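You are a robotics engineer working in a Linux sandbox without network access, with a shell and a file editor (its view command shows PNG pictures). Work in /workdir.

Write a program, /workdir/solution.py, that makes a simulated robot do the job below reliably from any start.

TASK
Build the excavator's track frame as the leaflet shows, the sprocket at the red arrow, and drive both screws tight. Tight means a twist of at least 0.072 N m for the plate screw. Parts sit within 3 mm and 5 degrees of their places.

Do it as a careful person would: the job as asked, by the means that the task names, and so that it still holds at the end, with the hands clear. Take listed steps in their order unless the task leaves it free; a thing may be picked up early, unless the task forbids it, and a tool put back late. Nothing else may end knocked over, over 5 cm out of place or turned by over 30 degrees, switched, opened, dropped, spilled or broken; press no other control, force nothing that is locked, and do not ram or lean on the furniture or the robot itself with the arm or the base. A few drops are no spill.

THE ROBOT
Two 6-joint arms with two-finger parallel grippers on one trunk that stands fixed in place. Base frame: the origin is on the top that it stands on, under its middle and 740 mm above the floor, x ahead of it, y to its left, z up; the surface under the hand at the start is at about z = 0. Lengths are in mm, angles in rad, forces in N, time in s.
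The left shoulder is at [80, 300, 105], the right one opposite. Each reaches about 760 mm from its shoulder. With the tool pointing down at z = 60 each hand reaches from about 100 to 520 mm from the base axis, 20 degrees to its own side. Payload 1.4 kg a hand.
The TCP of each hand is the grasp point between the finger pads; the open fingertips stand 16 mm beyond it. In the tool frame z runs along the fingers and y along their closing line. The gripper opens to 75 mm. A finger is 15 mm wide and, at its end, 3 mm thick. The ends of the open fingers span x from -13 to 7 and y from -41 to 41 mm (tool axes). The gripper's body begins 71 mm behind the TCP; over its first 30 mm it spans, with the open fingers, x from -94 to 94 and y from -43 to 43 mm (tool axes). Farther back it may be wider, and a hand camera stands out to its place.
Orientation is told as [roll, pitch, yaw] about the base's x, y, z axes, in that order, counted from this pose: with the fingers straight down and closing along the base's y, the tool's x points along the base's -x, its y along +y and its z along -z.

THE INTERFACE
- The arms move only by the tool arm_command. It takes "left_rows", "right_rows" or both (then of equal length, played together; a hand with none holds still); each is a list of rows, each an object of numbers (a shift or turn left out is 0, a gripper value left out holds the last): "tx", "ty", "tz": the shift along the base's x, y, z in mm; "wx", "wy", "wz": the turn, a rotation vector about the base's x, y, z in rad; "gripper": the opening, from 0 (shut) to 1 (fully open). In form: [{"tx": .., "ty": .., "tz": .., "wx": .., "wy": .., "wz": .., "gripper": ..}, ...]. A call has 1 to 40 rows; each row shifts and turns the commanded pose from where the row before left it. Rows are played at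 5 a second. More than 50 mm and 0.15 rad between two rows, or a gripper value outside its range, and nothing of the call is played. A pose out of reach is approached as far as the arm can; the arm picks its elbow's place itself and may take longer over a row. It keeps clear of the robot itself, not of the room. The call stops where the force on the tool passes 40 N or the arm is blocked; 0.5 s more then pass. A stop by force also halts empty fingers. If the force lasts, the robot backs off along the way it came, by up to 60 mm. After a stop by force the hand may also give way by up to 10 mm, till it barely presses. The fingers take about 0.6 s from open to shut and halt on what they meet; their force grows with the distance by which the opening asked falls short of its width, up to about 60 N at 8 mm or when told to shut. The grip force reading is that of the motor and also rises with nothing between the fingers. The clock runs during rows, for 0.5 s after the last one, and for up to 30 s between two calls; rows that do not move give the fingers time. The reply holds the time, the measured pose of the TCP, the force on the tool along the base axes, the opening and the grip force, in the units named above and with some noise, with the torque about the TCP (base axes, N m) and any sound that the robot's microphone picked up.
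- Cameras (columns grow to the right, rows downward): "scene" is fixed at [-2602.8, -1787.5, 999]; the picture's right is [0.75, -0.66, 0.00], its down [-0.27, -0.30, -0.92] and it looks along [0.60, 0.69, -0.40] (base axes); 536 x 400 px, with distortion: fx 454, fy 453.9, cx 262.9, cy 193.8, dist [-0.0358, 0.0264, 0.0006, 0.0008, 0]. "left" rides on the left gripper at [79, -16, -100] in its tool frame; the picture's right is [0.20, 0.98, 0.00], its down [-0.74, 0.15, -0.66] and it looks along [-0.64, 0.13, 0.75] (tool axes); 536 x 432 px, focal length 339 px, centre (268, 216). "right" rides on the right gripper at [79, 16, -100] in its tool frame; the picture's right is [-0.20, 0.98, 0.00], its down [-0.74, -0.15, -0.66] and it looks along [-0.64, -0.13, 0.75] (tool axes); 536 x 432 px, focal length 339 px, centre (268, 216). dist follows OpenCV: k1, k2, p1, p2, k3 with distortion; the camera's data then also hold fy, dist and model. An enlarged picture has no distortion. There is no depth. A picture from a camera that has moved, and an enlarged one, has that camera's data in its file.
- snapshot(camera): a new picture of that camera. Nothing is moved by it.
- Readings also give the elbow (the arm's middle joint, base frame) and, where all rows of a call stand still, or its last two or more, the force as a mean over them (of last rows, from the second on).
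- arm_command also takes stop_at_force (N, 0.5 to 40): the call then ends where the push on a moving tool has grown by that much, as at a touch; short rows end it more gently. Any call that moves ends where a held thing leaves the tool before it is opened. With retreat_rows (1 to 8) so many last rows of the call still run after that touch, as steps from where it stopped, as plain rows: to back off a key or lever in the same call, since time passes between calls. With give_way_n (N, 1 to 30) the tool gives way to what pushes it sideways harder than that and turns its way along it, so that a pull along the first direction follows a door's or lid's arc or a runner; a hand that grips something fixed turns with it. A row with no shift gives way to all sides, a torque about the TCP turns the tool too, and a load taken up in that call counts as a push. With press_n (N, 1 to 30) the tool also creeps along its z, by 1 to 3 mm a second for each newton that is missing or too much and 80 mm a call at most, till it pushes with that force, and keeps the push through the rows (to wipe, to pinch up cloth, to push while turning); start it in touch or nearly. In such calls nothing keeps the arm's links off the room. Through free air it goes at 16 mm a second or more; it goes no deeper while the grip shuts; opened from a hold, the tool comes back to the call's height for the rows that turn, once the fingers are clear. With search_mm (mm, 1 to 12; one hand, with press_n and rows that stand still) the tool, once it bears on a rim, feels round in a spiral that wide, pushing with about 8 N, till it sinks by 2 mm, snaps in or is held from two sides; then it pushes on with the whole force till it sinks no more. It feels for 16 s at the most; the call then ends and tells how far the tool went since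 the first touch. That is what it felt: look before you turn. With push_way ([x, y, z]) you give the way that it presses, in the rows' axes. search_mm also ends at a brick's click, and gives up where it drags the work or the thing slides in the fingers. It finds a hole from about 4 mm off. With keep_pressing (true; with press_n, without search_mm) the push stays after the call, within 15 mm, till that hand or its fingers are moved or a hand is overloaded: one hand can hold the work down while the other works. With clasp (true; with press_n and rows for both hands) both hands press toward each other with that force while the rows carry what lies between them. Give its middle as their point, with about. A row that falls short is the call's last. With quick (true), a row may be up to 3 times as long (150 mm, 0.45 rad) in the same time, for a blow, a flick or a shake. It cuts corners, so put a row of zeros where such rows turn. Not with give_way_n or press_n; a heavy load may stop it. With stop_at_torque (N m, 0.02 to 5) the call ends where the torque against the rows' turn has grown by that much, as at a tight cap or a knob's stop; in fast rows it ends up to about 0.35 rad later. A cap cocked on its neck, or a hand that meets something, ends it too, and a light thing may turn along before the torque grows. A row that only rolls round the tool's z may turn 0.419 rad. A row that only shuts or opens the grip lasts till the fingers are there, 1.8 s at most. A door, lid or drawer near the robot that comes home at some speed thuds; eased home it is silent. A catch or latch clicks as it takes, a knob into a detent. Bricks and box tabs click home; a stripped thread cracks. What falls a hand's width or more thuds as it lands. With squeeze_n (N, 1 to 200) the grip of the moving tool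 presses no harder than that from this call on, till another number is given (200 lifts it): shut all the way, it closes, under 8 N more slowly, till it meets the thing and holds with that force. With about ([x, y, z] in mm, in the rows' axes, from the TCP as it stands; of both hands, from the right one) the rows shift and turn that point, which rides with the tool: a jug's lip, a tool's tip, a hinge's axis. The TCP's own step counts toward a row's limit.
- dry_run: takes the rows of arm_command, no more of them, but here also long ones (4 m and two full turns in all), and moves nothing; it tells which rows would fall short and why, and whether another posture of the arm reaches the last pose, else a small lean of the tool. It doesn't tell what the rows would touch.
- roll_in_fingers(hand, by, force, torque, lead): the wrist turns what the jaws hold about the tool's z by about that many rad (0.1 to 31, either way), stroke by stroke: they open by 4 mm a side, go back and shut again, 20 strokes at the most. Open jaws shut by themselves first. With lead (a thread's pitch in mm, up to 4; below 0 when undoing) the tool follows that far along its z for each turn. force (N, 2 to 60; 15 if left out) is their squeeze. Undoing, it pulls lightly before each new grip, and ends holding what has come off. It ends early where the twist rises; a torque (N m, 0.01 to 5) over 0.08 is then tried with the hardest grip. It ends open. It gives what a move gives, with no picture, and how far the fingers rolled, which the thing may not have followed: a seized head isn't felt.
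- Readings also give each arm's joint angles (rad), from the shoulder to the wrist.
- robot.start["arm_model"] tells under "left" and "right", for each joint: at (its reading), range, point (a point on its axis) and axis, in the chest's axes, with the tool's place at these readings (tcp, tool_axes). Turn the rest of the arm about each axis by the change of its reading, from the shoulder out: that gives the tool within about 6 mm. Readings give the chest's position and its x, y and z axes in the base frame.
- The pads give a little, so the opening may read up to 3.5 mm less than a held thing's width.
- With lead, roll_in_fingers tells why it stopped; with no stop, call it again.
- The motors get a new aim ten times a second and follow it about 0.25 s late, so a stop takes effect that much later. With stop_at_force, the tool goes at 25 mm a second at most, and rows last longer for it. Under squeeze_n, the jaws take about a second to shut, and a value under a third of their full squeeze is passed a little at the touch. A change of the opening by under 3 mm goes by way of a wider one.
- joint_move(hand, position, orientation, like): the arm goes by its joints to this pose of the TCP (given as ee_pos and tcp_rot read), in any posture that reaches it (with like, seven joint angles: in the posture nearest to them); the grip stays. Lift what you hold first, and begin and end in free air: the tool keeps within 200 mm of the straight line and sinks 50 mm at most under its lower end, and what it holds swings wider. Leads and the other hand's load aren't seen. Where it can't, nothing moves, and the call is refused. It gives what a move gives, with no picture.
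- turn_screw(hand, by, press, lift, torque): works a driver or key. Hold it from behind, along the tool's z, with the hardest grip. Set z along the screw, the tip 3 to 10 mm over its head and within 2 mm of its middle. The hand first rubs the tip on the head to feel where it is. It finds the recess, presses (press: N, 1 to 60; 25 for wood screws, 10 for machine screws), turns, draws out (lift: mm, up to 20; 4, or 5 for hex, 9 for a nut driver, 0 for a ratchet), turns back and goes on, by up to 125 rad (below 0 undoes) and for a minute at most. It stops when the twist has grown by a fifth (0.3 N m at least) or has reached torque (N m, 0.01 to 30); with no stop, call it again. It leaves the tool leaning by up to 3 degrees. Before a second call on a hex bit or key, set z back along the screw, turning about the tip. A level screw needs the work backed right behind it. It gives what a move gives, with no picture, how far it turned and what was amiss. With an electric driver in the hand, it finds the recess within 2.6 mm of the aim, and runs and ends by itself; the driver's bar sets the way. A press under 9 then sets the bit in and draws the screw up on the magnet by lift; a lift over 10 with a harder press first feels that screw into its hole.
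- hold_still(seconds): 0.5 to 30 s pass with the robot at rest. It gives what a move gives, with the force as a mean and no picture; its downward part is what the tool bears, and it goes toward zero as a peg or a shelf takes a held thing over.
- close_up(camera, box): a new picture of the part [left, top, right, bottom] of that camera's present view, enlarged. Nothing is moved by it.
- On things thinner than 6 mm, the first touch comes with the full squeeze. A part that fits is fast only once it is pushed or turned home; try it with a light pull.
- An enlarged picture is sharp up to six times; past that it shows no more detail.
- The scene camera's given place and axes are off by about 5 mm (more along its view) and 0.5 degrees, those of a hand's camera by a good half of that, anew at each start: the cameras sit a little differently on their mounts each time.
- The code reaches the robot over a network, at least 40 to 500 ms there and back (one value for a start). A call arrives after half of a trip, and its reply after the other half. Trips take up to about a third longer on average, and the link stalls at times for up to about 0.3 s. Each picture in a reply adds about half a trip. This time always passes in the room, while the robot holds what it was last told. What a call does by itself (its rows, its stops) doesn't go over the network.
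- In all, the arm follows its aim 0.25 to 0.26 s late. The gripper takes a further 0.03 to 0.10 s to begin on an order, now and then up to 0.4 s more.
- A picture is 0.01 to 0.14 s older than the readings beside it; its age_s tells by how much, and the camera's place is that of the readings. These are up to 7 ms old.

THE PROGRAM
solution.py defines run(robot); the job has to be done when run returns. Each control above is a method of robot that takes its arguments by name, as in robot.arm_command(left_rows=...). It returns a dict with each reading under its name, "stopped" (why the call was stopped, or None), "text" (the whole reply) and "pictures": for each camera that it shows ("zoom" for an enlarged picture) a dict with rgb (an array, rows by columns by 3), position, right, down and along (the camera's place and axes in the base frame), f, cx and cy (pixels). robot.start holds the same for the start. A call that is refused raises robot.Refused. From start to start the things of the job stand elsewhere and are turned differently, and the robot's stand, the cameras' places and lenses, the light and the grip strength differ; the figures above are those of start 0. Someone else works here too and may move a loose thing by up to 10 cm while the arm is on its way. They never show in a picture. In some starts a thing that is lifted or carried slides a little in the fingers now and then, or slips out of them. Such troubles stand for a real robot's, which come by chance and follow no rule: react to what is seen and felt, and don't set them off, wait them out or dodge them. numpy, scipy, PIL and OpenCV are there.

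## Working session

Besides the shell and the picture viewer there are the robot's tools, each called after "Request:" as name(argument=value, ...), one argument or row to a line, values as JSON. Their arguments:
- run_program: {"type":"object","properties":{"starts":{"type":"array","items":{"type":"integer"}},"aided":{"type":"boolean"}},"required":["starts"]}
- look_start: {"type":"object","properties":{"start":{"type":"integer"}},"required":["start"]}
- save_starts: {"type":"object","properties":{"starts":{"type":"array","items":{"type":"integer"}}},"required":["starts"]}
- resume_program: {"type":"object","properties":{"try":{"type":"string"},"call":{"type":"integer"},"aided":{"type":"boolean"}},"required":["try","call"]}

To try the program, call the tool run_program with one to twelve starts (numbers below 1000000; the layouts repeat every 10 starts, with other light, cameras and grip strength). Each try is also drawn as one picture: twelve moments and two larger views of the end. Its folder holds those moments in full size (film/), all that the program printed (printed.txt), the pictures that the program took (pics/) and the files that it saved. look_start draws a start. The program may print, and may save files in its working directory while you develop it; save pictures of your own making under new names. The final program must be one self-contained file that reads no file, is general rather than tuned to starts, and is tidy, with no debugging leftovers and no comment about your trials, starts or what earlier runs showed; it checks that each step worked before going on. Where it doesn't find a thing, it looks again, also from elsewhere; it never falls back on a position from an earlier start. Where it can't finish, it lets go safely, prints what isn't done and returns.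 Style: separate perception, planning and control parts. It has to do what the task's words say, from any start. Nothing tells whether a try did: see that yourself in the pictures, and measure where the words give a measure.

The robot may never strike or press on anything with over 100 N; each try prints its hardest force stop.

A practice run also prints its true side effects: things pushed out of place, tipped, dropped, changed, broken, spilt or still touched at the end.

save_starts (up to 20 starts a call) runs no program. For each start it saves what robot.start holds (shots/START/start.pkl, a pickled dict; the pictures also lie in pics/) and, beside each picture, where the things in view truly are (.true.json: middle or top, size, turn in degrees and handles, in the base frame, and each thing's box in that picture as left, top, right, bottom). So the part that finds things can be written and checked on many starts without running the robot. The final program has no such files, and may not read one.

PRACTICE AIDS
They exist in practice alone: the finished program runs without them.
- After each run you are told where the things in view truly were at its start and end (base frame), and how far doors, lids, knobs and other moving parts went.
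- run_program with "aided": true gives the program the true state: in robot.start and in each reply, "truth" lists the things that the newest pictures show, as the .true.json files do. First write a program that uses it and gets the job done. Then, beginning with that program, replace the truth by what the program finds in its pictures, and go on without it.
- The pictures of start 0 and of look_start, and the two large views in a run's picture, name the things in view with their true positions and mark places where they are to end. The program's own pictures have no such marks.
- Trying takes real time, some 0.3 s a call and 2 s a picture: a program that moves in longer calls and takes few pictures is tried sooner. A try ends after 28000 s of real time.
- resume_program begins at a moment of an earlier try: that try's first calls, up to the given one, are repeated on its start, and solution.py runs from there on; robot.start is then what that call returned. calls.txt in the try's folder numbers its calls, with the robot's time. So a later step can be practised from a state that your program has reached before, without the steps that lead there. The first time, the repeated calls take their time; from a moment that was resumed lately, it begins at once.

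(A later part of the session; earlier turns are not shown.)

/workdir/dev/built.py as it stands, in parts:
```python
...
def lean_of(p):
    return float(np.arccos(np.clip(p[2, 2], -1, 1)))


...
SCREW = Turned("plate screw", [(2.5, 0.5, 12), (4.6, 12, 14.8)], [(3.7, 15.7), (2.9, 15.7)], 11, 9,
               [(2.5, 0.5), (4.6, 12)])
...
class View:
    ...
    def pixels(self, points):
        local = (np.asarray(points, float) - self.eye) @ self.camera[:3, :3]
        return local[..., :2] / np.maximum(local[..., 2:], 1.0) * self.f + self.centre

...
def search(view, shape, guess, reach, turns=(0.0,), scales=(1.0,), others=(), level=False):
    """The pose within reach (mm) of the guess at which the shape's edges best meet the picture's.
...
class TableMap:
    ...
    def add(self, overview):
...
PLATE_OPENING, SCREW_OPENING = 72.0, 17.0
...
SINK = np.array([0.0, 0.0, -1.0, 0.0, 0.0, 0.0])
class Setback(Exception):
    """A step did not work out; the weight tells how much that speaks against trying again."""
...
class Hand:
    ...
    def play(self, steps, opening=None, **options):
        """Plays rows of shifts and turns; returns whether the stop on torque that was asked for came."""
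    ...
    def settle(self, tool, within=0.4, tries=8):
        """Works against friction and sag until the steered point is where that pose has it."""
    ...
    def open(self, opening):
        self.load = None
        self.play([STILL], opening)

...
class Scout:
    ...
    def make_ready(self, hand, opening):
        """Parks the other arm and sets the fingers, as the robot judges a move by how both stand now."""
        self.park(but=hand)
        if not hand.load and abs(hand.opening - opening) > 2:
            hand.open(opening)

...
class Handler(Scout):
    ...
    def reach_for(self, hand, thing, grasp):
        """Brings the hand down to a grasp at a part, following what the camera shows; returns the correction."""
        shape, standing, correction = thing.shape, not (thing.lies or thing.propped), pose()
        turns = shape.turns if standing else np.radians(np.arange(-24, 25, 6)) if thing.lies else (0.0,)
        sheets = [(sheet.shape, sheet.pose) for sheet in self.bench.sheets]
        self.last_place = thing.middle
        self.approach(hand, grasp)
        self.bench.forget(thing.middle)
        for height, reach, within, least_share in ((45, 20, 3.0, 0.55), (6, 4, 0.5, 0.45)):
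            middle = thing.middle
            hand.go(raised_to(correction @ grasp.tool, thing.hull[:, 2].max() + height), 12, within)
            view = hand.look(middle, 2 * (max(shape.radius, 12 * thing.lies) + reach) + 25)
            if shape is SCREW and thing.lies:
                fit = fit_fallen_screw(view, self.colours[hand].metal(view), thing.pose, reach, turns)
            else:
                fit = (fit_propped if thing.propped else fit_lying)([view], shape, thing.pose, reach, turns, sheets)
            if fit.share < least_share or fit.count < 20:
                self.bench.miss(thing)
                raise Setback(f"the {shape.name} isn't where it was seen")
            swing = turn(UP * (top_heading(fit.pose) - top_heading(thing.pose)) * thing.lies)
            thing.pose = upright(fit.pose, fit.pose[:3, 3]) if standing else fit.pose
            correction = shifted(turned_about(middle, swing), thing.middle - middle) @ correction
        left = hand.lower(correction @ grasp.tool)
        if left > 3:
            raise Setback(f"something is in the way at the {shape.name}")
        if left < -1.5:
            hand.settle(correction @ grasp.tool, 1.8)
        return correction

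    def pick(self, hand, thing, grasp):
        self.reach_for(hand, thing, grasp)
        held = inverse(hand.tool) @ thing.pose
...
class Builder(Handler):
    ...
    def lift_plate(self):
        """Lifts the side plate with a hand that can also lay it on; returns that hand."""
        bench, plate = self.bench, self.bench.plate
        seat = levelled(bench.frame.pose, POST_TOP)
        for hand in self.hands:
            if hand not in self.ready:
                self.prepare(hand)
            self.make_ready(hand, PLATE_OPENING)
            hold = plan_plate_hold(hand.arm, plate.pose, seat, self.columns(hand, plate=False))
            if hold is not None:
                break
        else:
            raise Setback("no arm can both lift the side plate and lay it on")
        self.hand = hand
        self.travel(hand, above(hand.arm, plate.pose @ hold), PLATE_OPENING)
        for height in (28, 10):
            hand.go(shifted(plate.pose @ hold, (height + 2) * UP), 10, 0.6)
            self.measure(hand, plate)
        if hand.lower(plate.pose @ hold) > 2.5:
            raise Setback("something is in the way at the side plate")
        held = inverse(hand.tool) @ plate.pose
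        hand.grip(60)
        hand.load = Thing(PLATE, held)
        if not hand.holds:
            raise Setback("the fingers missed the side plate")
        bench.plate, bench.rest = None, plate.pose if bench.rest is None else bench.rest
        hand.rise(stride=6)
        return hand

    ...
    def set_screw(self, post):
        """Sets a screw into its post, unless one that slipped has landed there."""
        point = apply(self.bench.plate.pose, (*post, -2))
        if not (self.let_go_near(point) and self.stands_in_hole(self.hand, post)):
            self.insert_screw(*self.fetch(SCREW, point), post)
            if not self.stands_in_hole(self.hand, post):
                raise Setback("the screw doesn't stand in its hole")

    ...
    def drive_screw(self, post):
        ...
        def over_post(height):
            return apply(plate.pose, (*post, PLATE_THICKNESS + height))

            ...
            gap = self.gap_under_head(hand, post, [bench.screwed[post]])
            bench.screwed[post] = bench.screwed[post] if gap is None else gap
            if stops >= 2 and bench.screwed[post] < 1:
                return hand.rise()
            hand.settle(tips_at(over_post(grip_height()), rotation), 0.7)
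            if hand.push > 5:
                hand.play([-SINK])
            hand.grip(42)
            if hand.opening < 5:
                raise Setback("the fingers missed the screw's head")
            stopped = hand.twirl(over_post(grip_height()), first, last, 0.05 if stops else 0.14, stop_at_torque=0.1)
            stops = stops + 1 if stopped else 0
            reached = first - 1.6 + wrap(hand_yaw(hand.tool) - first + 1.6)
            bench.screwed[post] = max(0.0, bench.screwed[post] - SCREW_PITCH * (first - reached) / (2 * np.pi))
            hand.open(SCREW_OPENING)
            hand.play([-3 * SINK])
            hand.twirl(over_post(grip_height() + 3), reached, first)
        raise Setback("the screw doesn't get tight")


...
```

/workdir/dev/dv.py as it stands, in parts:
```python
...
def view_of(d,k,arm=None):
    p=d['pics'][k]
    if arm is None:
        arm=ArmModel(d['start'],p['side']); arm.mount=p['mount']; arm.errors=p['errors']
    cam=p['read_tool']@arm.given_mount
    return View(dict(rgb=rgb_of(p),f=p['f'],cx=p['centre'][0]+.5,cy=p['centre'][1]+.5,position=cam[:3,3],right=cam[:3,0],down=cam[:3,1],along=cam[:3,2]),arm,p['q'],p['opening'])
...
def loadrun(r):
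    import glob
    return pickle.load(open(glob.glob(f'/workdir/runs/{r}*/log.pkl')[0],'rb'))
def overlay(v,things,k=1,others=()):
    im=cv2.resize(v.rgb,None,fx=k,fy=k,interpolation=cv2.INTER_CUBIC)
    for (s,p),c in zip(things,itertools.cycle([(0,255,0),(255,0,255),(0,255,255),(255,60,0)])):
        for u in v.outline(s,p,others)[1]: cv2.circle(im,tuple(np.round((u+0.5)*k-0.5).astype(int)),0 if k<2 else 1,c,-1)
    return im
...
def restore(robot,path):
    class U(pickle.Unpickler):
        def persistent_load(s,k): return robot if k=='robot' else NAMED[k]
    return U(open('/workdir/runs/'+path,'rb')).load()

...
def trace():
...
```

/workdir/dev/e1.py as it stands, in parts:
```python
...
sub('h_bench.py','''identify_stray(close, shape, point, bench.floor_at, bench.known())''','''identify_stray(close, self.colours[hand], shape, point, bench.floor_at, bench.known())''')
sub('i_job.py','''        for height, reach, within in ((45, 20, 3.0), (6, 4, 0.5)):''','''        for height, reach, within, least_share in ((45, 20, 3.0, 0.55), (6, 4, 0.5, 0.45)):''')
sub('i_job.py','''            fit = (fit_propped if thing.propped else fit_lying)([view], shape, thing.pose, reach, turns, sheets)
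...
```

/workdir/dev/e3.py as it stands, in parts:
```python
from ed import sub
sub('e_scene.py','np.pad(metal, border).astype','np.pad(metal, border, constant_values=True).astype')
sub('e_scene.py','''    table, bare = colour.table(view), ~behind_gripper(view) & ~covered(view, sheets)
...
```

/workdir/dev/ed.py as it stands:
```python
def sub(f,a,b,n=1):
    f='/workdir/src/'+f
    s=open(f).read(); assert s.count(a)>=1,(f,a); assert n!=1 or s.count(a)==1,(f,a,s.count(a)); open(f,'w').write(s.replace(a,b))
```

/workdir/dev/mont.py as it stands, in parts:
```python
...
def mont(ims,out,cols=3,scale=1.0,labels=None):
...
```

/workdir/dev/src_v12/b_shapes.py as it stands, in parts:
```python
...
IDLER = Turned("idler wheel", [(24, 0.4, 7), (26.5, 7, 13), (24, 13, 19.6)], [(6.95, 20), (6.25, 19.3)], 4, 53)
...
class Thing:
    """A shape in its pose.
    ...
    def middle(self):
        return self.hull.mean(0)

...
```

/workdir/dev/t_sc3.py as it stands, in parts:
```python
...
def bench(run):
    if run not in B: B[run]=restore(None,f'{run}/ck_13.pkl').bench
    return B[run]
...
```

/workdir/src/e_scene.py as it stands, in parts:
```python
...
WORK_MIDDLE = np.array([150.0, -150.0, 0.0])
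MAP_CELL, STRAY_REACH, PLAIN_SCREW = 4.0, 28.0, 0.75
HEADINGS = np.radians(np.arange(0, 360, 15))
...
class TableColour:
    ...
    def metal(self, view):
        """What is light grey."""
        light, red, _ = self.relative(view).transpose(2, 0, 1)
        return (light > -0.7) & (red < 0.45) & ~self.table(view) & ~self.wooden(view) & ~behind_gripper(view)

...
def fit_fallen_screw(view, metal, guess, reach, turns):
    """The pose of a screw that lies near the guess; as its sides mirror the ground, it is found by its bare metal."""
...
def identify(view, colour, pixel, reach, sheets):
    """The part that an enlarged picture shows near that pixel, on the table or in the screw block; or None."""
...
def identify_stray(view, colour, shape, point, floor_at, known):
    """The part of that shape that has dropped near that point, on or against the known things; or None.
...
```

View /tmp/a.png

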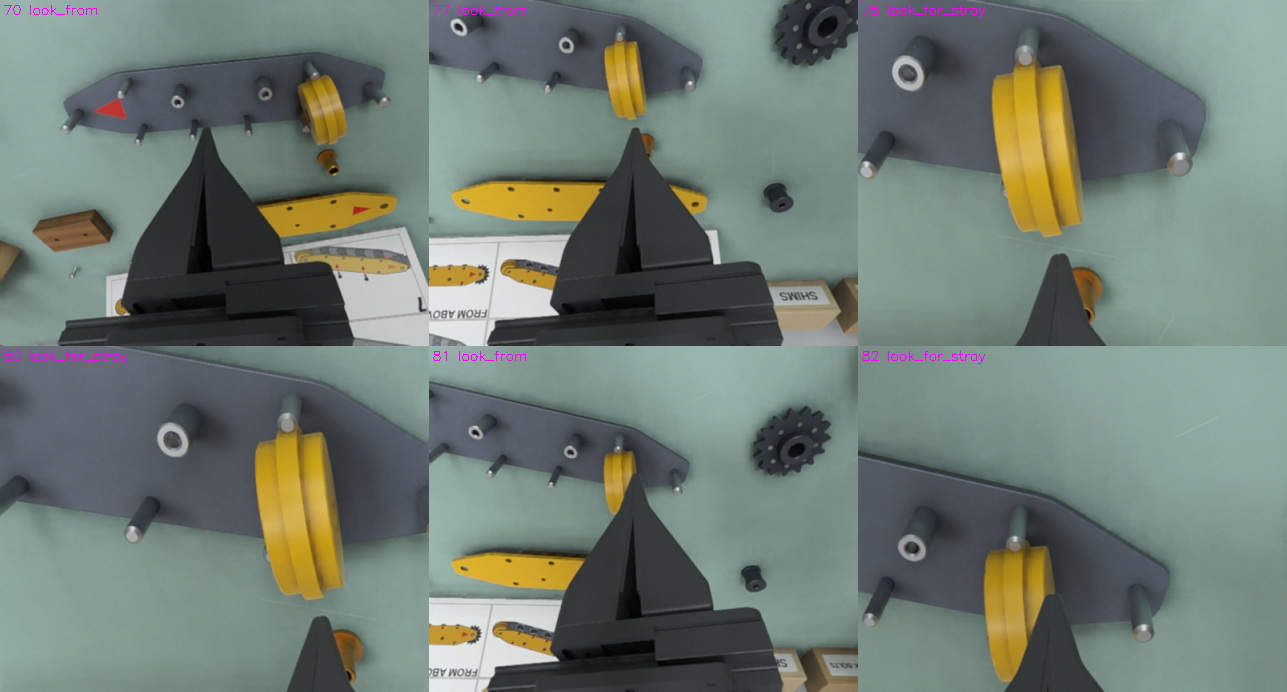

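```bash
cd /workdir/dev; cat > t_id4.py <<'EOF'
from dv import *
run='053_start9'; d=loadrun(run); J=restore(None,f'{run}/ck_4.pkl'); b=J.bench
for k,p in ((78,(239,-32,5)),(80,(265,-69,5))):
    v=view_of(d,k); point=np.array(p,float); R=[]
    f0=built.fit_propped
    def spy(*a):
        r=f0(*a); R.append(r); return r
    built.fit_propped=spy
    th=identify_stray(v,J.colours[J.hands[0]],IDLER,point,b.floor_at,b.sheets); built.fit_propped=f0
    for r in R: print(k,Thing(IDLER,r.pose).middle.round(),round(np.degrees(lean_of(r.pose))),round(r.share,2),r.count,round(r.least_share,2))
EOF
python t_id4.py; sed -n 1,10p /dev/null; grep -n "def fit_propped" -A22 ../src/d_fit.py; grep -n "^IDLER" -A3 ../src/b_shapes.py; grep -n "class Thing" -A45 ../src/b_shapes.py
```

```text
78 [215. -35.  22.] 11 0.16 25 0.07
78 [215. -34.  27.] 32 0.21 35 0.1
78 [202. -36.  14.] 28 0.23 36 0.15
78 [233. -50.  28.] 67 0.28 49 0.23
78 [235. -53.  30.] 82 0.35 63 0.31
80 [240. -81.  17.] 21 0.24 32 0.18
80 [235. -74.  19.] 26 0.24 36 0.17
80 [235. -72.  11.] 46 0.23 38 0.17
80 [237. -50.  25.] 55 0.26 45 0.16
80 [241. -56.  21.] 86 0.38 59 0.07
205:def fit_propped(views, shape, guess, reach, turns, others=()):
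206-    """The pose of a part that leans on something, about as the guess does."""
207-    guess = search(views[0], shape, guess, reach, turns, level=True)[0]
208-    fit = refine(views, shape, guess, [5, 5, 5, 0.15, 0.15, 0.15], others, (8, 6, 4, 2.5, 1.5))
209-    return refine(views, shape, fit.pose, [3, 3, 3, 0.1, 0.1, 0.1], others)
210-
211-
212-def fit_held(view, shape, guess, others=()):
213-    """The pose of a part between the fingers, where it may have slid or swung; a screw may also be cocked sideways."""
214-    ahead, across = view.tool[:3, 0], view.tool[:3, 1]
215-    cocks = (0, -0.2, 0.2) if shape is SCREW else (0,)
216-    spread = np.zeros((6, 6))
217-    spread[:3, :3] = 2.0 ** 2 * np.eye(3) - (2.0 ** 2 - (0.5 + 7 * max(cocks)) ** 2) * np.outer(across, across)
218-    spread[3:, 3:] = 0.02 ** 2 * np.eye(3) + sum(np.outer(axis, axis)
219-                                                 for axis in (0.04 * across, 0.4 * max(cocks) * ahead, guess[:3, 2]))
220-    best = None
221-    for swing, cock in itertools.product((0, -0.15, 0.15, -0.3, 0.3), cocks):
222-        swung = turned_about(apply(guess, UP * shape.height * 0.7), turn(across * swing + ahead * cock)) @ guess
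223-        found = search(view, shape, swung, 5, others=others)[0]
224-        fit = refine([view], shape, found, spread, others, (5, 3.5, 2.5, 1.5, 1, 0.8),
225-                     pose(found[:3, 3], swung[:3, :3]))
226-        if best is None or fit.share > best.share + 0.03 + 0.15 * abs(swing):
227-            best = fit
152:IDLER = Turned("idler wheel", [(24, 0.4, 7), (26.5, 7, 13), (24, 13, 19.6)], [(6.95, 20), (6.25, 19.3)], 4, 53)
153-SPROCKET = Sprocket()
154-SCREW = Turned("plate screw", [(2.5, 0.5, 12), (4.6, 12, 14.8)], [(3.7, 15.7), (2.9, 15.7)], 11, 9,
155-               [(2.5, 0.5), (4.6, 12)])
262:class Thing:
263-    """A shape in its pose.
264-
265-    evidence is the share of its edges that were seen when it was found; floor is the level of the frame or the plate
266-    for a part that has dropped on one of them.
267-    """
268-    shape: object
269-    pose: np.ndarray
270-    evidence: float = 0.0
271-    floor: float = 0.0
272-
273-    @property
274-    def hull(self):
275-        return apply(self.pose, self.shape.hull)
276-
277-    @property
278-    def middle(self):
279-        return self.hull.mean(0)
280-
281-    @property
282-    def foot(self):
283-        """The point of its floor under its middle."""
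284-        return np.array([*self.middle[:2], self.floor])
285-
286-    @property
287-    def column(self):
288-        """The upright column (x, y, radius, top) that holds it."""
289-        return *self.middle[:2], np.linalg.norm((self.hull - self.middle)[:, :2], axis=1).max(), self.hull[:, 2].max()
290-
291-    @property
292-    def lies(self):
293-        """Whether it has fallen over."""
294-        return lean_of(self.pose) > 0.7
295-
296-    @property
297-    def propped(self):
298-        """Whether it leans on something, neither standing nor lying flat."""
299-        rests = [0.0] + ([lean_of(self.shape.lying)] if self.shape.rests_on else [])
300-        return all(abs(lean_of(self.pose) - rest) > 0.1 for rest in rests)
301-
302-
303-# In the leaflet's order; the first axle is the one at the red arrow.
304-SEATS = ([Seat(BUSH, at, SHEET, AXLE_TOP, AXLE_TOP) for at in AXLES]
305-         + [Seat(shape, at, SHEET + FLANGE, AXLE_TOP, SHEET + BUSH.height)
306-            for shape, at in zip((SPROCKET, IDLER), AXLES)]
307-         + [Seat(TRACK_ROLLER, at, SHEET, PIN_TOP, PIN_TOP) for at in TRACK_PINS]
```

```bash
cd /workdir/dev; cat >> t_id4.py <<'EOF'
    if k==78:
        from mont import mont
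        mont([overlay(v,[(IDLER,r.pose)],2)[:700,100:800] for r in R[-2:]],'/tmp/a.png',2,0.9,['','']) 
EOF
python t_id4.py > /dev/null
```

```text
(no output)
```

View /tmp/a.png

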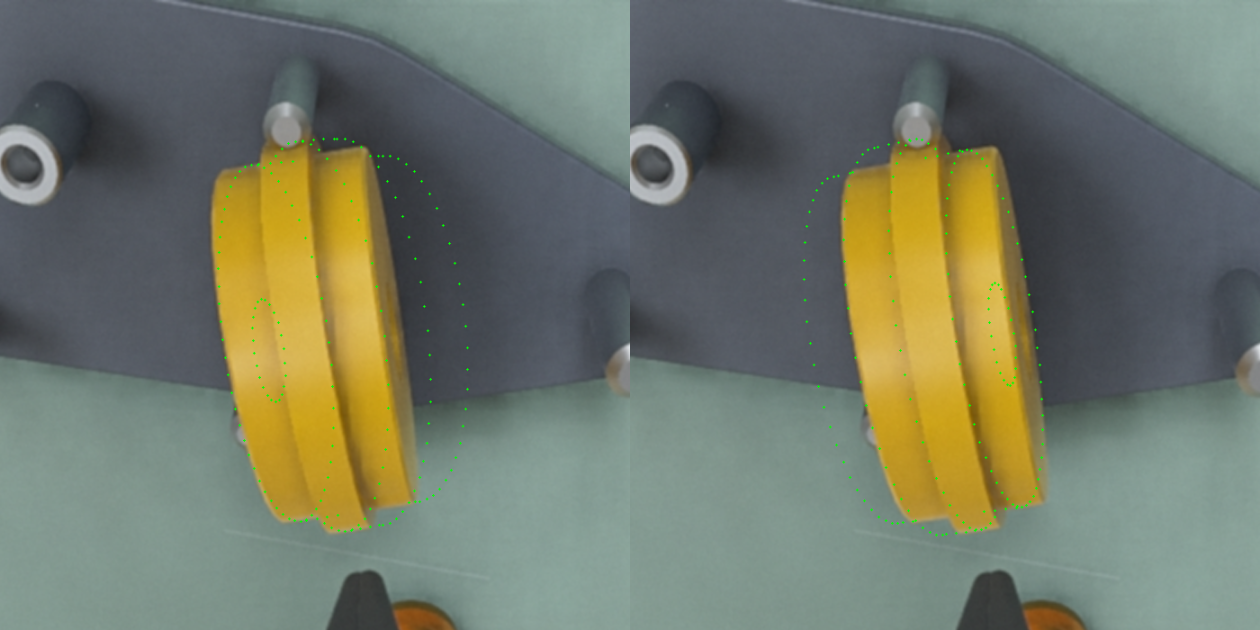

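```bash
cd /workdir/dev; cat ../src/g_hand.py; grep -n "^\[199\]" -A16 /workdir/runs/053_start9/trace.txt | cut -c1-250
```

```text
from f_plan import *
# ======================================================================================================
# Control: one hand
# ======================================================================================================

ROW_KEYS = ("tx", "ty", "tz", "wx", "wy", "wz")
STILL = np.zeros(6)
SINK = np.array([0.0, 0.0, -1.0, 0.0, 0.0, 0.0])


class Setback(Exception):
    """A step did not work out; the weight tells how much that speaks against trying again."""

    def __init__(self, complaint, weight=1):
        super().__init__(complaint)
        self.weight = weight


def as_rows(steps):
    return [dict(zip(ROW_KEYS, map(float, step))) for step in steps]


def in_limits(steps):
    """The steps, each split evenly into rows that the robot accepts."""
    counts = [int(max(norm(step[:3]) / 49, norm(step[3:]) / 0.149)) + 1 for step in steps]
    return [step / count for step, count in zip(steps, counts) for _ in range(count)]


def steps_between(poses):
    return [difference(b, a) for a, b in zip(poses, poses[1:])]


def thinned(items, count):
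    """At most so many of the items, evenly spread and ending with the last."""
    return items[::-1][::(len(items) - 1) // count + 1][::-1]


class Hand:
    """Moves one arm in the room's true coordinates, and takes its pictures.

    load is the thing between its fingers, with its pose in the tool's frame.
    """

    def __init__(self, robot, side):
        self.robot, self.side = robot, side
        self.arm = ArmModel(robot.start, side, self.leeway)
        self.focal = robot.start["pictures"][side]["f"]
        self.load = None
        self.take(robot.start)
        self.arm.mount = camera_mount(View(robot.start["pictures"][side], self.arm, self.q, self.opening))

    def take(self, reply):
        self.q = read_joints(reply, self.side)
        self.read = read_tool(reply, self.side)
        self.opening = reply[self.side + "_opening"]
        self.push = reply[self.side + "_contact_force"][2]
        self.twist = reply[self.side + "_torque"][2]

    @property
    def tool(self):
        return self.arm.real(self.arm.posture(self.q), self.read)

    @property
    def point(self):
        """The point of the tool that is steered: the foot of its load, else its fingertips."""
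        return self.load.pose[:3, 3] if self.load else FINGERTIP

    @property
    def carried(self):
        """The load's pose in the room."""
        return self.tool @ self.load.pose

    @property
    def holds(self):
        """Whether the fingers are as far apart as their load asks."""
        if not self.load:
            return False
        shape = self.load.shape
        return abs(self.opening - PLATE_WIDTH) < 5 if shape is PLATE else 2 < self.opening < 2 * shape.radius + 5

    def play(self, steps, opening=None, **options):
        """Plays rows of shifts and turns; returns whether the stop on torque that was asked for came."""
        rows = as_rows(in_limits(steps))
        if opening is not None:
            rows[0]["gripper"] = float(np.clip(opening / FULL_OPENING, 0, 1))
        for first in range(0, len(rows), 40):
            try:
                reply = self.robot.arm_command(**{self.side + "_rows": rows[first:first + 40]}, **options)
            except self.robot.Refused as refusal:
                raise Setback(f"the {self.side} arm refused a move: {refusal}") from refusal
            self.take(reply)
            if reply["stopped"] and "stop_at_torque" in options and "torque" in reply["stopped"]:
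                return True
            if reply["stopped"]:
                raise Setback(f"the {self.side} arm stopped: {reply['stopped']}")
        return False

    def readings_along(self, way):
        """The tool's readings, a row apart, on the way through these joint readings with all joints moving evenly."""
        readings = [self.read]
        for start, goal in zip([self.q] + way, way):
            steps = np.array(steps_between([self.arm.forward(q)[0] for q in np.linspace(start, goal, 9)]))
            longest = np.maximum(np.linalg.norm(steps[:, :3], axis=1) / 40, np.linalg.norm(steps[:, 3:], axis=1) / 0.12)
            readings += [self.arm.forward(q)[0] for q in np.linspace(start, goal, int(8 * longest.max()) + 2)[1:]]
        return readings

    def short_of(self, readings):
        """For each of these readings of the tool, taken in turn, whether the robot would fall short of it."""
        try:
            reply = self.robot.dry_run(**{self.side + "_rows": as_rows(steps_between([self.read] + readings))})
        except self.robot.Refused:
            return np.ones(len(readings), bool)
        listed = re.search(r"fall short: row ([\d, ]+)", reply["text"])
        return np.isin(1 + np.arange(len(readings)),
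                       [int(row) for row in re.findall(r"\d+", listed[1] if listed else "")])

    def would_pass(self, way):
        """Whether the robot, which keeps its arms off its own body, would go through these joint readings."""
        return not self.short_of(thinned(self.readings_along(way)[1:], 40)).any()

    def leeway(self, high, low):
        """The most of LEEWAYS by which the tool may stray between these joint readings; 0 if it can't go there."""
        lead_in = self.readings_along([np.r_[q[0], TUCKED[1:5], q[5]] for q in (self.q, high)] + [high])
        top, bottom = self.arm.forward(high)[0], shifted(self.arm.forward(low)[0], -2 * UP)
        line = [top, nudged(top, difference(bottom, top) / 2), bottom]
        rings = [[shifted(middle, radius * heading(angle))
                  for middle in middles for angle in np.radians([0, 90, 180, 270])]
                 for radius, middles in zip(LEEWAYS[1:], (line[::-1], line))]
        short = self.short_of(thinned(lead_in[1:], 13) + line + rings[0] + rings[1])[-27:]
        return max((room for room, count in zip(LEEWAYS, (3, 15, 27)) if not short[:count].any()), default=0.0)

    def swing(self, way, opening=None):
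        self.play(steps_between(self.readings_along(way)) + [STILL] * 2, opening)
        if np.abs(self.q - way[-1]).max() > 0.15:
            raise Setback(f"the {self.side} arm fell short of its goal")

    def reading_for(self, tool, near=None):
        q = self.arm.solve(tool, self.q if near is None else near, margin=-0.1)
        return self.arm.reading(self.arm.posture(self.q if q is None else q), tool)

    def line(self, tool, stride=20.0):
        """Goes to a pose in a straight line, by stride mm a row."""
        whole = difference(self.reading_for(tool), self.read)
        count = int(max(norm(whole[:3]) / stride, norm(whole[3:]) / min(0.12, 0.01 * stride))) + 1
        self.play([whole / count] * count)

    def rise(self, level=TRAVEL_LEVEL, stride=10.0):
        """Lifts the fingertips straight up to that level."""
        if apply(self.tool, FINGERTIP)[2] < level - 3:
            self.line(raised_to(self.tool, level), stride)

    def draw_out(self, height):
        """Lifts by that much in short steps, steering by the readings so as not to wedge the load in its hole."""
        target = shifted(self.read, height * UP)
        for _ in range(int(height)):
            step = 0.7 * difference(target, self.read)
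            if step[2] < 1:
                break
            self.play([np.r_[np.clip(step[:2], -1.5, 1.5), 2.0, step[3:]]])

    def twirl(self, point, first, last, step=0.14, opening=None, **options):
        """Turns the upright hand, with its fingertips at that point, from one yaw to another."""
        readings, q = [], self.q
        for yaw in np.linspace(first, last, int(abs(last - first) / step) + 2):
            tool = tips_at(point, hand_rotation(yaw))
            solved = self.arm.solve(tool, q, margin=-0.1)
            q = q if solved is None else solved
            readings.append(self.arm.reading(self.arm.posture(q), tool))
        return self.play(steps_between(readings), opening, **options)

    def miss(self, tool):
        """How far the steered point is from where that pose has it."""
        return apply(tool, self.point) - apply(self.tool, self.point)

    def settle(self, tool, within=0.4, tries=8):
        """Works against friction and sag until the steered point is where that pose has it."""
        target, asked = self.reading_for(tool), self.read
        for _ in range(tries):
            step, off = difference(target, self.read), norm(self.miss(tool))
            if off < within and norm(step[3:]) < 0.008 * max(1.0, within):
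                break
            if off + norm((asked - self.read)[:3, 3]) > 16:
                raise Setback(f"the {self.side} arm is held back")
            step *= 0.8 if off > 2 else 0.6
            asked = nudged(asked, step)
            self.play([step])

    def go(self, tool, stride, within):
        self.line(tool, stride)
        self.settle(tool, within)

    def lower(self, tool, stride=3.0, lean=6.0, within=2.0):
        """Sinks straight down to a pose in short steps, steering by the readings and pausing where it has strayed.

        It gives up once lean mm of commanded way have brought it no deeper or it bears hard, and takes that push back.
        Returns the height that is left.
        """
        target, pushed, pauses = self.reading_for(tool), 0.0, 12
        while (left := -self.miss(tool)[2]) > 0.4:
            if pushed > lean or self.push > 22:
                self.play([-0.7 * max(pushed, 3.0) * SINK])
                break
            pausing = pauses > 0 and norm(self.miss(tool)[:2]) > within
            step = 0.7 * difference(target, self.read)
            step[:2] = np.clip(step[:2], -1.5, 1.5)
            step[2] = 0.0 if pausing else -min(max(0.8 * left, 0.8), stride)
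            self.play([step])
            sunk = max(0.0, left + self.miss(tool)[2])
            pushed, pauses = max(0.0, pushed - step[2] - 1.3 * sunk), pauses - pausing
        return left

    def touch_down(self, way):
        """Sinks by a millimetre at a time, for at most that way, until the hand bears lightly on something."""
        pushed = 0.0
        for _ in range(way):
            before = self.read[2, 3]
            self.play([SINK])
            pushed = max(0.0, pushed + 1 - 1.3 * (before - self.read[2, 3]))
            if pushed > 3.5 or pushed > 1.5 and self.push > 6:
                return True
        return False

    def grip(self, squeeze):
        self.play([STILL], 0, squeeze_n=squeeze)

    def open(self, opening):
        self.load = None
        self.play([STILL], opening)

    def rest(self):
        self.take(self.robot.hold_still(seconds=0.5))

    def enlarged(self, low, high):
        return self.robot.close_up(camera=self.side, box=[float(n) for n in (*low, *high)])["pictures"]["zoom"]

    def view_of(self, picture):
        view = View(picture, self.arm, self.q, self.opening)
        self.read = view.reading
        return view

    def look(self, point=None, width=None):
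        """A picture; given a point of the room, one that shows about width mm around it."""
        local = None if point is None else apply(inverse(self.tool @ self.arm.camera_on_tool), point)
        zoom = 1 if point is None else min(6.0, PICTURE_SIZE[1] * local[2] / self.focal / width)
        if zoom < 1.05:
            return self.view_of(self.robot.snapshot(camera=self.side)["pictures"][self.side])
        half = PICTURE_SIZE / zoom / 2
        middle = np.clip(local[:2] / local[2] * self.focal + PICTURE_SIZE / 2, half, PICTURE_SIZE - half)
        return self.view_of(self.enlarged(middle - half, middle + half))

    def look_sharply(self):
        """The camera's whole view in twice the detail."""
        half = PICTURE_SIZE / 2
        tiles = [[self.enlarged(half * (x, y), half * (x + 1, y + 1)) for x in (0, 1)] for y in (0, 1)]
        return self.view_of(dict(tiles[0][0],
                                 rgb=np.vstack([np.hstack([tile["rgb"] for tile in row]) for row in tiles])))
214:[199]    fit_fallen_screw plate screw [ 399.6 -252.3    2.4] lean 79.7 yaw -165.0 share 0.76 n 1154 head -165
215-[200]    fit_fallen_screw plate screw [ 401.6 -251.3    2.4] lean 79.7 yaw -167.0 share 0.88 n 2041 head -167
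216-    lower left 0.2 miss [ 0.2  0.1 -0.2] F 17.2
217-  ! right 858.5 stopped in row 1 (right hand): the force on the tool passed its limit at 40 N (the readings are from after the stop); the commanded pose is now the measured one ['stopped in row 1 (right hand): the force on the tool passed its lim
218-Setback in setting screw 2: the right arm stopped: stopped in row 1 (right hand): the force on the tool passed its limit at 40 N (the readings are from after the stop); the commanded pose is now the measured one
219-[201]    find_again [ 239.9 -144.2   28.9] lean 9.0 yaw 104.4
220-    route RELAY -7 left [461.  21.   4.] lies True pick q [ 0.59  0.79  1.14  0.94  1.52 -0.18] yaw -43 gap 1 merit -0+11 tilt 0.30 put q [1.36 0.3  1.91 0.66 1.59 0.05] gap 24 at [129. -52.  18.]
221-[202]    fit_fallen_screw plate screw [483.9  -0.8   2.4] lean 79.7 yaw 131.0 share 0.40 n 1005 head 131
222-Setback in setting screw 2: the plate screw isn't where it was seen
223-UNDONE [] sim 907.2 real 1246
```

```bash
cd /workdir/dev; grep -h "^Setback" /workdir/runs/04[79]*/trace.txt /workdir/runs/051*/trace.txt | sed 's/Setback in //; s/part [0-9]* //; s/screw [12]/screw/' | cut -c1-110 | sort | uniq -c | sort -rn | head -50
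cat > _e.py <<'EOF'
from ed import sub
sub('e_scene.py','4.0, 28.0, 0.75','4.0, 28.0, 0.78')
sub('i_job.py','''            if shape is SCREW and thing.lies:
                fit = fit_fallen_screw(view, self.colours[hand].metal(view), thing.pose, reach, turns)
''','''            if shape is SCREW and thing.lies:
                fit, least_share = fit_fallen_screw(view, self.colours[hand].metal(view), thing.pose, reach, turns), 0.44
''')
sub('i_job.py','''            hand.settle(correction @ grasp.tool, 1.8)
        return correction
''','''            hand.settle(correction @ grasp.tool, 1.8)
        if thing.lies and hand.push > 10:
            hand.play([-2 * SINK])
        return correction
''')
sub('i_job.py','''        bench, plate = self.bench, self.bench.plate
        for hand in self.ready:
            self.make_ready(hand, SCREW_OPENING)
''','''        bench, plate = self.bench, self.bench.plate
        if post not in bench.screwed:
            self.set_screw(post)
        for hand in self.ready:
            self.make_ready(hand, SCREW_OPENING)
''')
sub('i_job.py','''            if hand.opening < 5:
                raise Setback("the fingers missed the screw's head")
''','''            if hand.opening < 5:
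                if gap is None:
                    self.last_place = over_post(bench.screwed.pop(post))
                raise Setback("the fingers missed the screw's head")
''')
EOF
python _e.py; rm _e.py; python build.py; awk 'length>120 {print FILENAME": "FNR": "length}' ../src/*.py; python -m pyflakes built.py 2>&1 | head
```

```text
      3 fitting (track roller): the track roller isn't where it was seen
      3 fitting (drive sprocket): no drive sprocket is to be seen
      2 fitting (track roller): the right arm stopped: stopped in row 7 (right hand): the held thing left the tool; th
      1 setting screw: the screw doesn't stand in its hole
      1 setting screw: the plate screw isn't where it was seen
      1 setting screw: the plate screw isn't seen between the fingers
      1 fitting (track roller): the right arm stopped: stopped in row 1 (right hand): the held thing left the tool; th
      1 fitting (idler wheel): the idler wheel isn't where it was seen
      1 fitting (drive sprocket): the right arm stopped: stopped in row 11 (right hand): the held thing left the tool;
      1 fitting (axle bush): the axle bush isn't where it was seen
../src/i_job.py: 53: 121
python3.13: No module named pyflakes
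grep: /workdir/runs/04[79]*/trace.txt: No such file or directory
```

```bash
cd /workdir/dev; cat > _e.py <<'EOF'
from ed import sub
sub('i_job.py','''            if shape is SCREW and thing.lies:
                fit, least_share = fit_fallen_screw(view, self.colours[hand].metal(view), thing.pose, reach, turns), 0.44
''','''            if shape is SCREW and thing.lies:
                fit = fit_fallen_screw(view, self.colours[hand].metal(view), thing.pose, reach, turns)
                least_share = 0.44
''')
EOF
python _e.py; rm _e.py; python build.py; python build.py x; cd ..; awk 'length>120 {print FILENAME": "FNR": "length}' solution.py; wc -l solution.py; head -40 solution.py; python - <<'EOF'
import ast,re,collections
src=open('/workdir/solution.py').read(); t=ast.parse(src)
names=collections.Counter(re.findall(r'[A-Za-z_]\w*',src))
defs=set()
for n in ast.walk(t):
    if isinstance(n,(ast.FunctionDef,ast.ClassDef)): defs.add(n.name)
    if isinstance(n,ast.Name) and isinstance(n.ctx,ast.Store): defs.add(n.id)
    if isinstance(n,ast.alias): defs.add(n.asname or n.name)
    if isinstance(n,ast.arg): defs.add(n.arg)
print('used once:',[d for d in defs if names[d]<2])
import builtins
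known=defs|set(dir(builtins))|{h.name for h in ast.walk(t) if isinstance(h,ast.ExceptHandler)}
print('undefined:',{n.id for n in ast.walk(t) if isinstance(n,ast.Name) and n.id not in known})
print([l for l in src.split('\n') if re.search(r'print\(|open\(["\']|pickle|truth',l)])
EOF
python -c "import solution"; cp -r src dev/src_v13; cp solution.py dev/final_v13.py
```

```text
2804 solution.py
"""Builds the excavator's track frame as its leaflet shows and drives both screws tight.

Parts of this file: geometry, the known shapes, the arm model, perception, planning, control, the job.
Lengths are in mm and angles in rad.  A pose is a 4 x 4 matrix.
"""
import itertools
import re
from contextlib import suppress
from dataclasses import dataclass
from enum import Enum
from functools import cache, cached_property, partial

import cv2
import numpy as np
from scipy.spatial import ConvexHull
from scipy.spatial.transform import Rotation

# ======================================================================================================
# Geometry
# ======================================================================================================

UP = np.array([0.0, 0.0, 1.0])
FINGERS_DOWN = np.diag([-1.0, 1.0, -1.0])


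def unit(v):
    return v / np.maximum(np.linalg.norm(v, axis=-1, keepdims=True), 1e-12)


def norm(v):
    return float(np.linalg.norm(v))


def wrap(angle):
    return (angle + np.pi) % (2 * np.pi) - np.pi


def cross(a, b):
    return np.array([a[1] * b[2] - a[2] * b[1], a[2] * b[0] - a[0] * b[2], a[0] * b[1] - a[1] * b[0]])

used once: []
undefined: set()
['                print(f"Setback in {name}: {setback}")', '    print("Not done: " + "; ".join(undone) + "." if undone else "The track frame is built and both screws are tight.")']
```

```bash
cd /workdir/dev; cat > t_id5.py <<'EOF'
from dv import *
import re
for n in sys.argv[1:]:
    run=f'053_start{n}'; d=loadrun(run); J=restore(None,f'{run}/ck_13.pkl'); T=open(f'/workdir/runs/{run}/trace.txt').read()
    for m in re.finditer(rf'\[(\d+)\] +fit_fallen_screw plate screw \[([^\]]*)\].*share (\S+).*head (\S+)',T):
        k=int(m[1]); v=view_of(d,k); tag=d['pics'][k]['tag']; h=J.hands[d['pics'][k]['side']=='left']; col=J.colours.get(h)
        if tag!='scan' or not col: continue
        p=np.array(m[2].split(),float)
        th=identify(v,col,np.clip(v.pixels(p),0,430),16,[s.hull for s in J.bench.sheets])
        if th: print(n,k,th.shape.name,th.middle.round(),th.lies,round(th.evidence,2))
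EOF
(python t_id5.py 0 1 > /tmp/o1 2>&1 &  python t_id5.py 3 9 > /tmp/o2 2>&1; wait); cat /tmp/o1 /tmp/o2
```

```text
0 139 plate screw [324. -16.   4.] True 0.52
3 37 plate screw [ 482. -325.   20.] False 0.7
3 107 plate screw [ 483. -323.   20.] False 0.68
3 146 plate screw [194.  11.   4.] True 0.53
3 158 plate screw [193.  11.   4.] True 0.5
9 196 plate screw [ 392. -255.    4.] True 0.53
```

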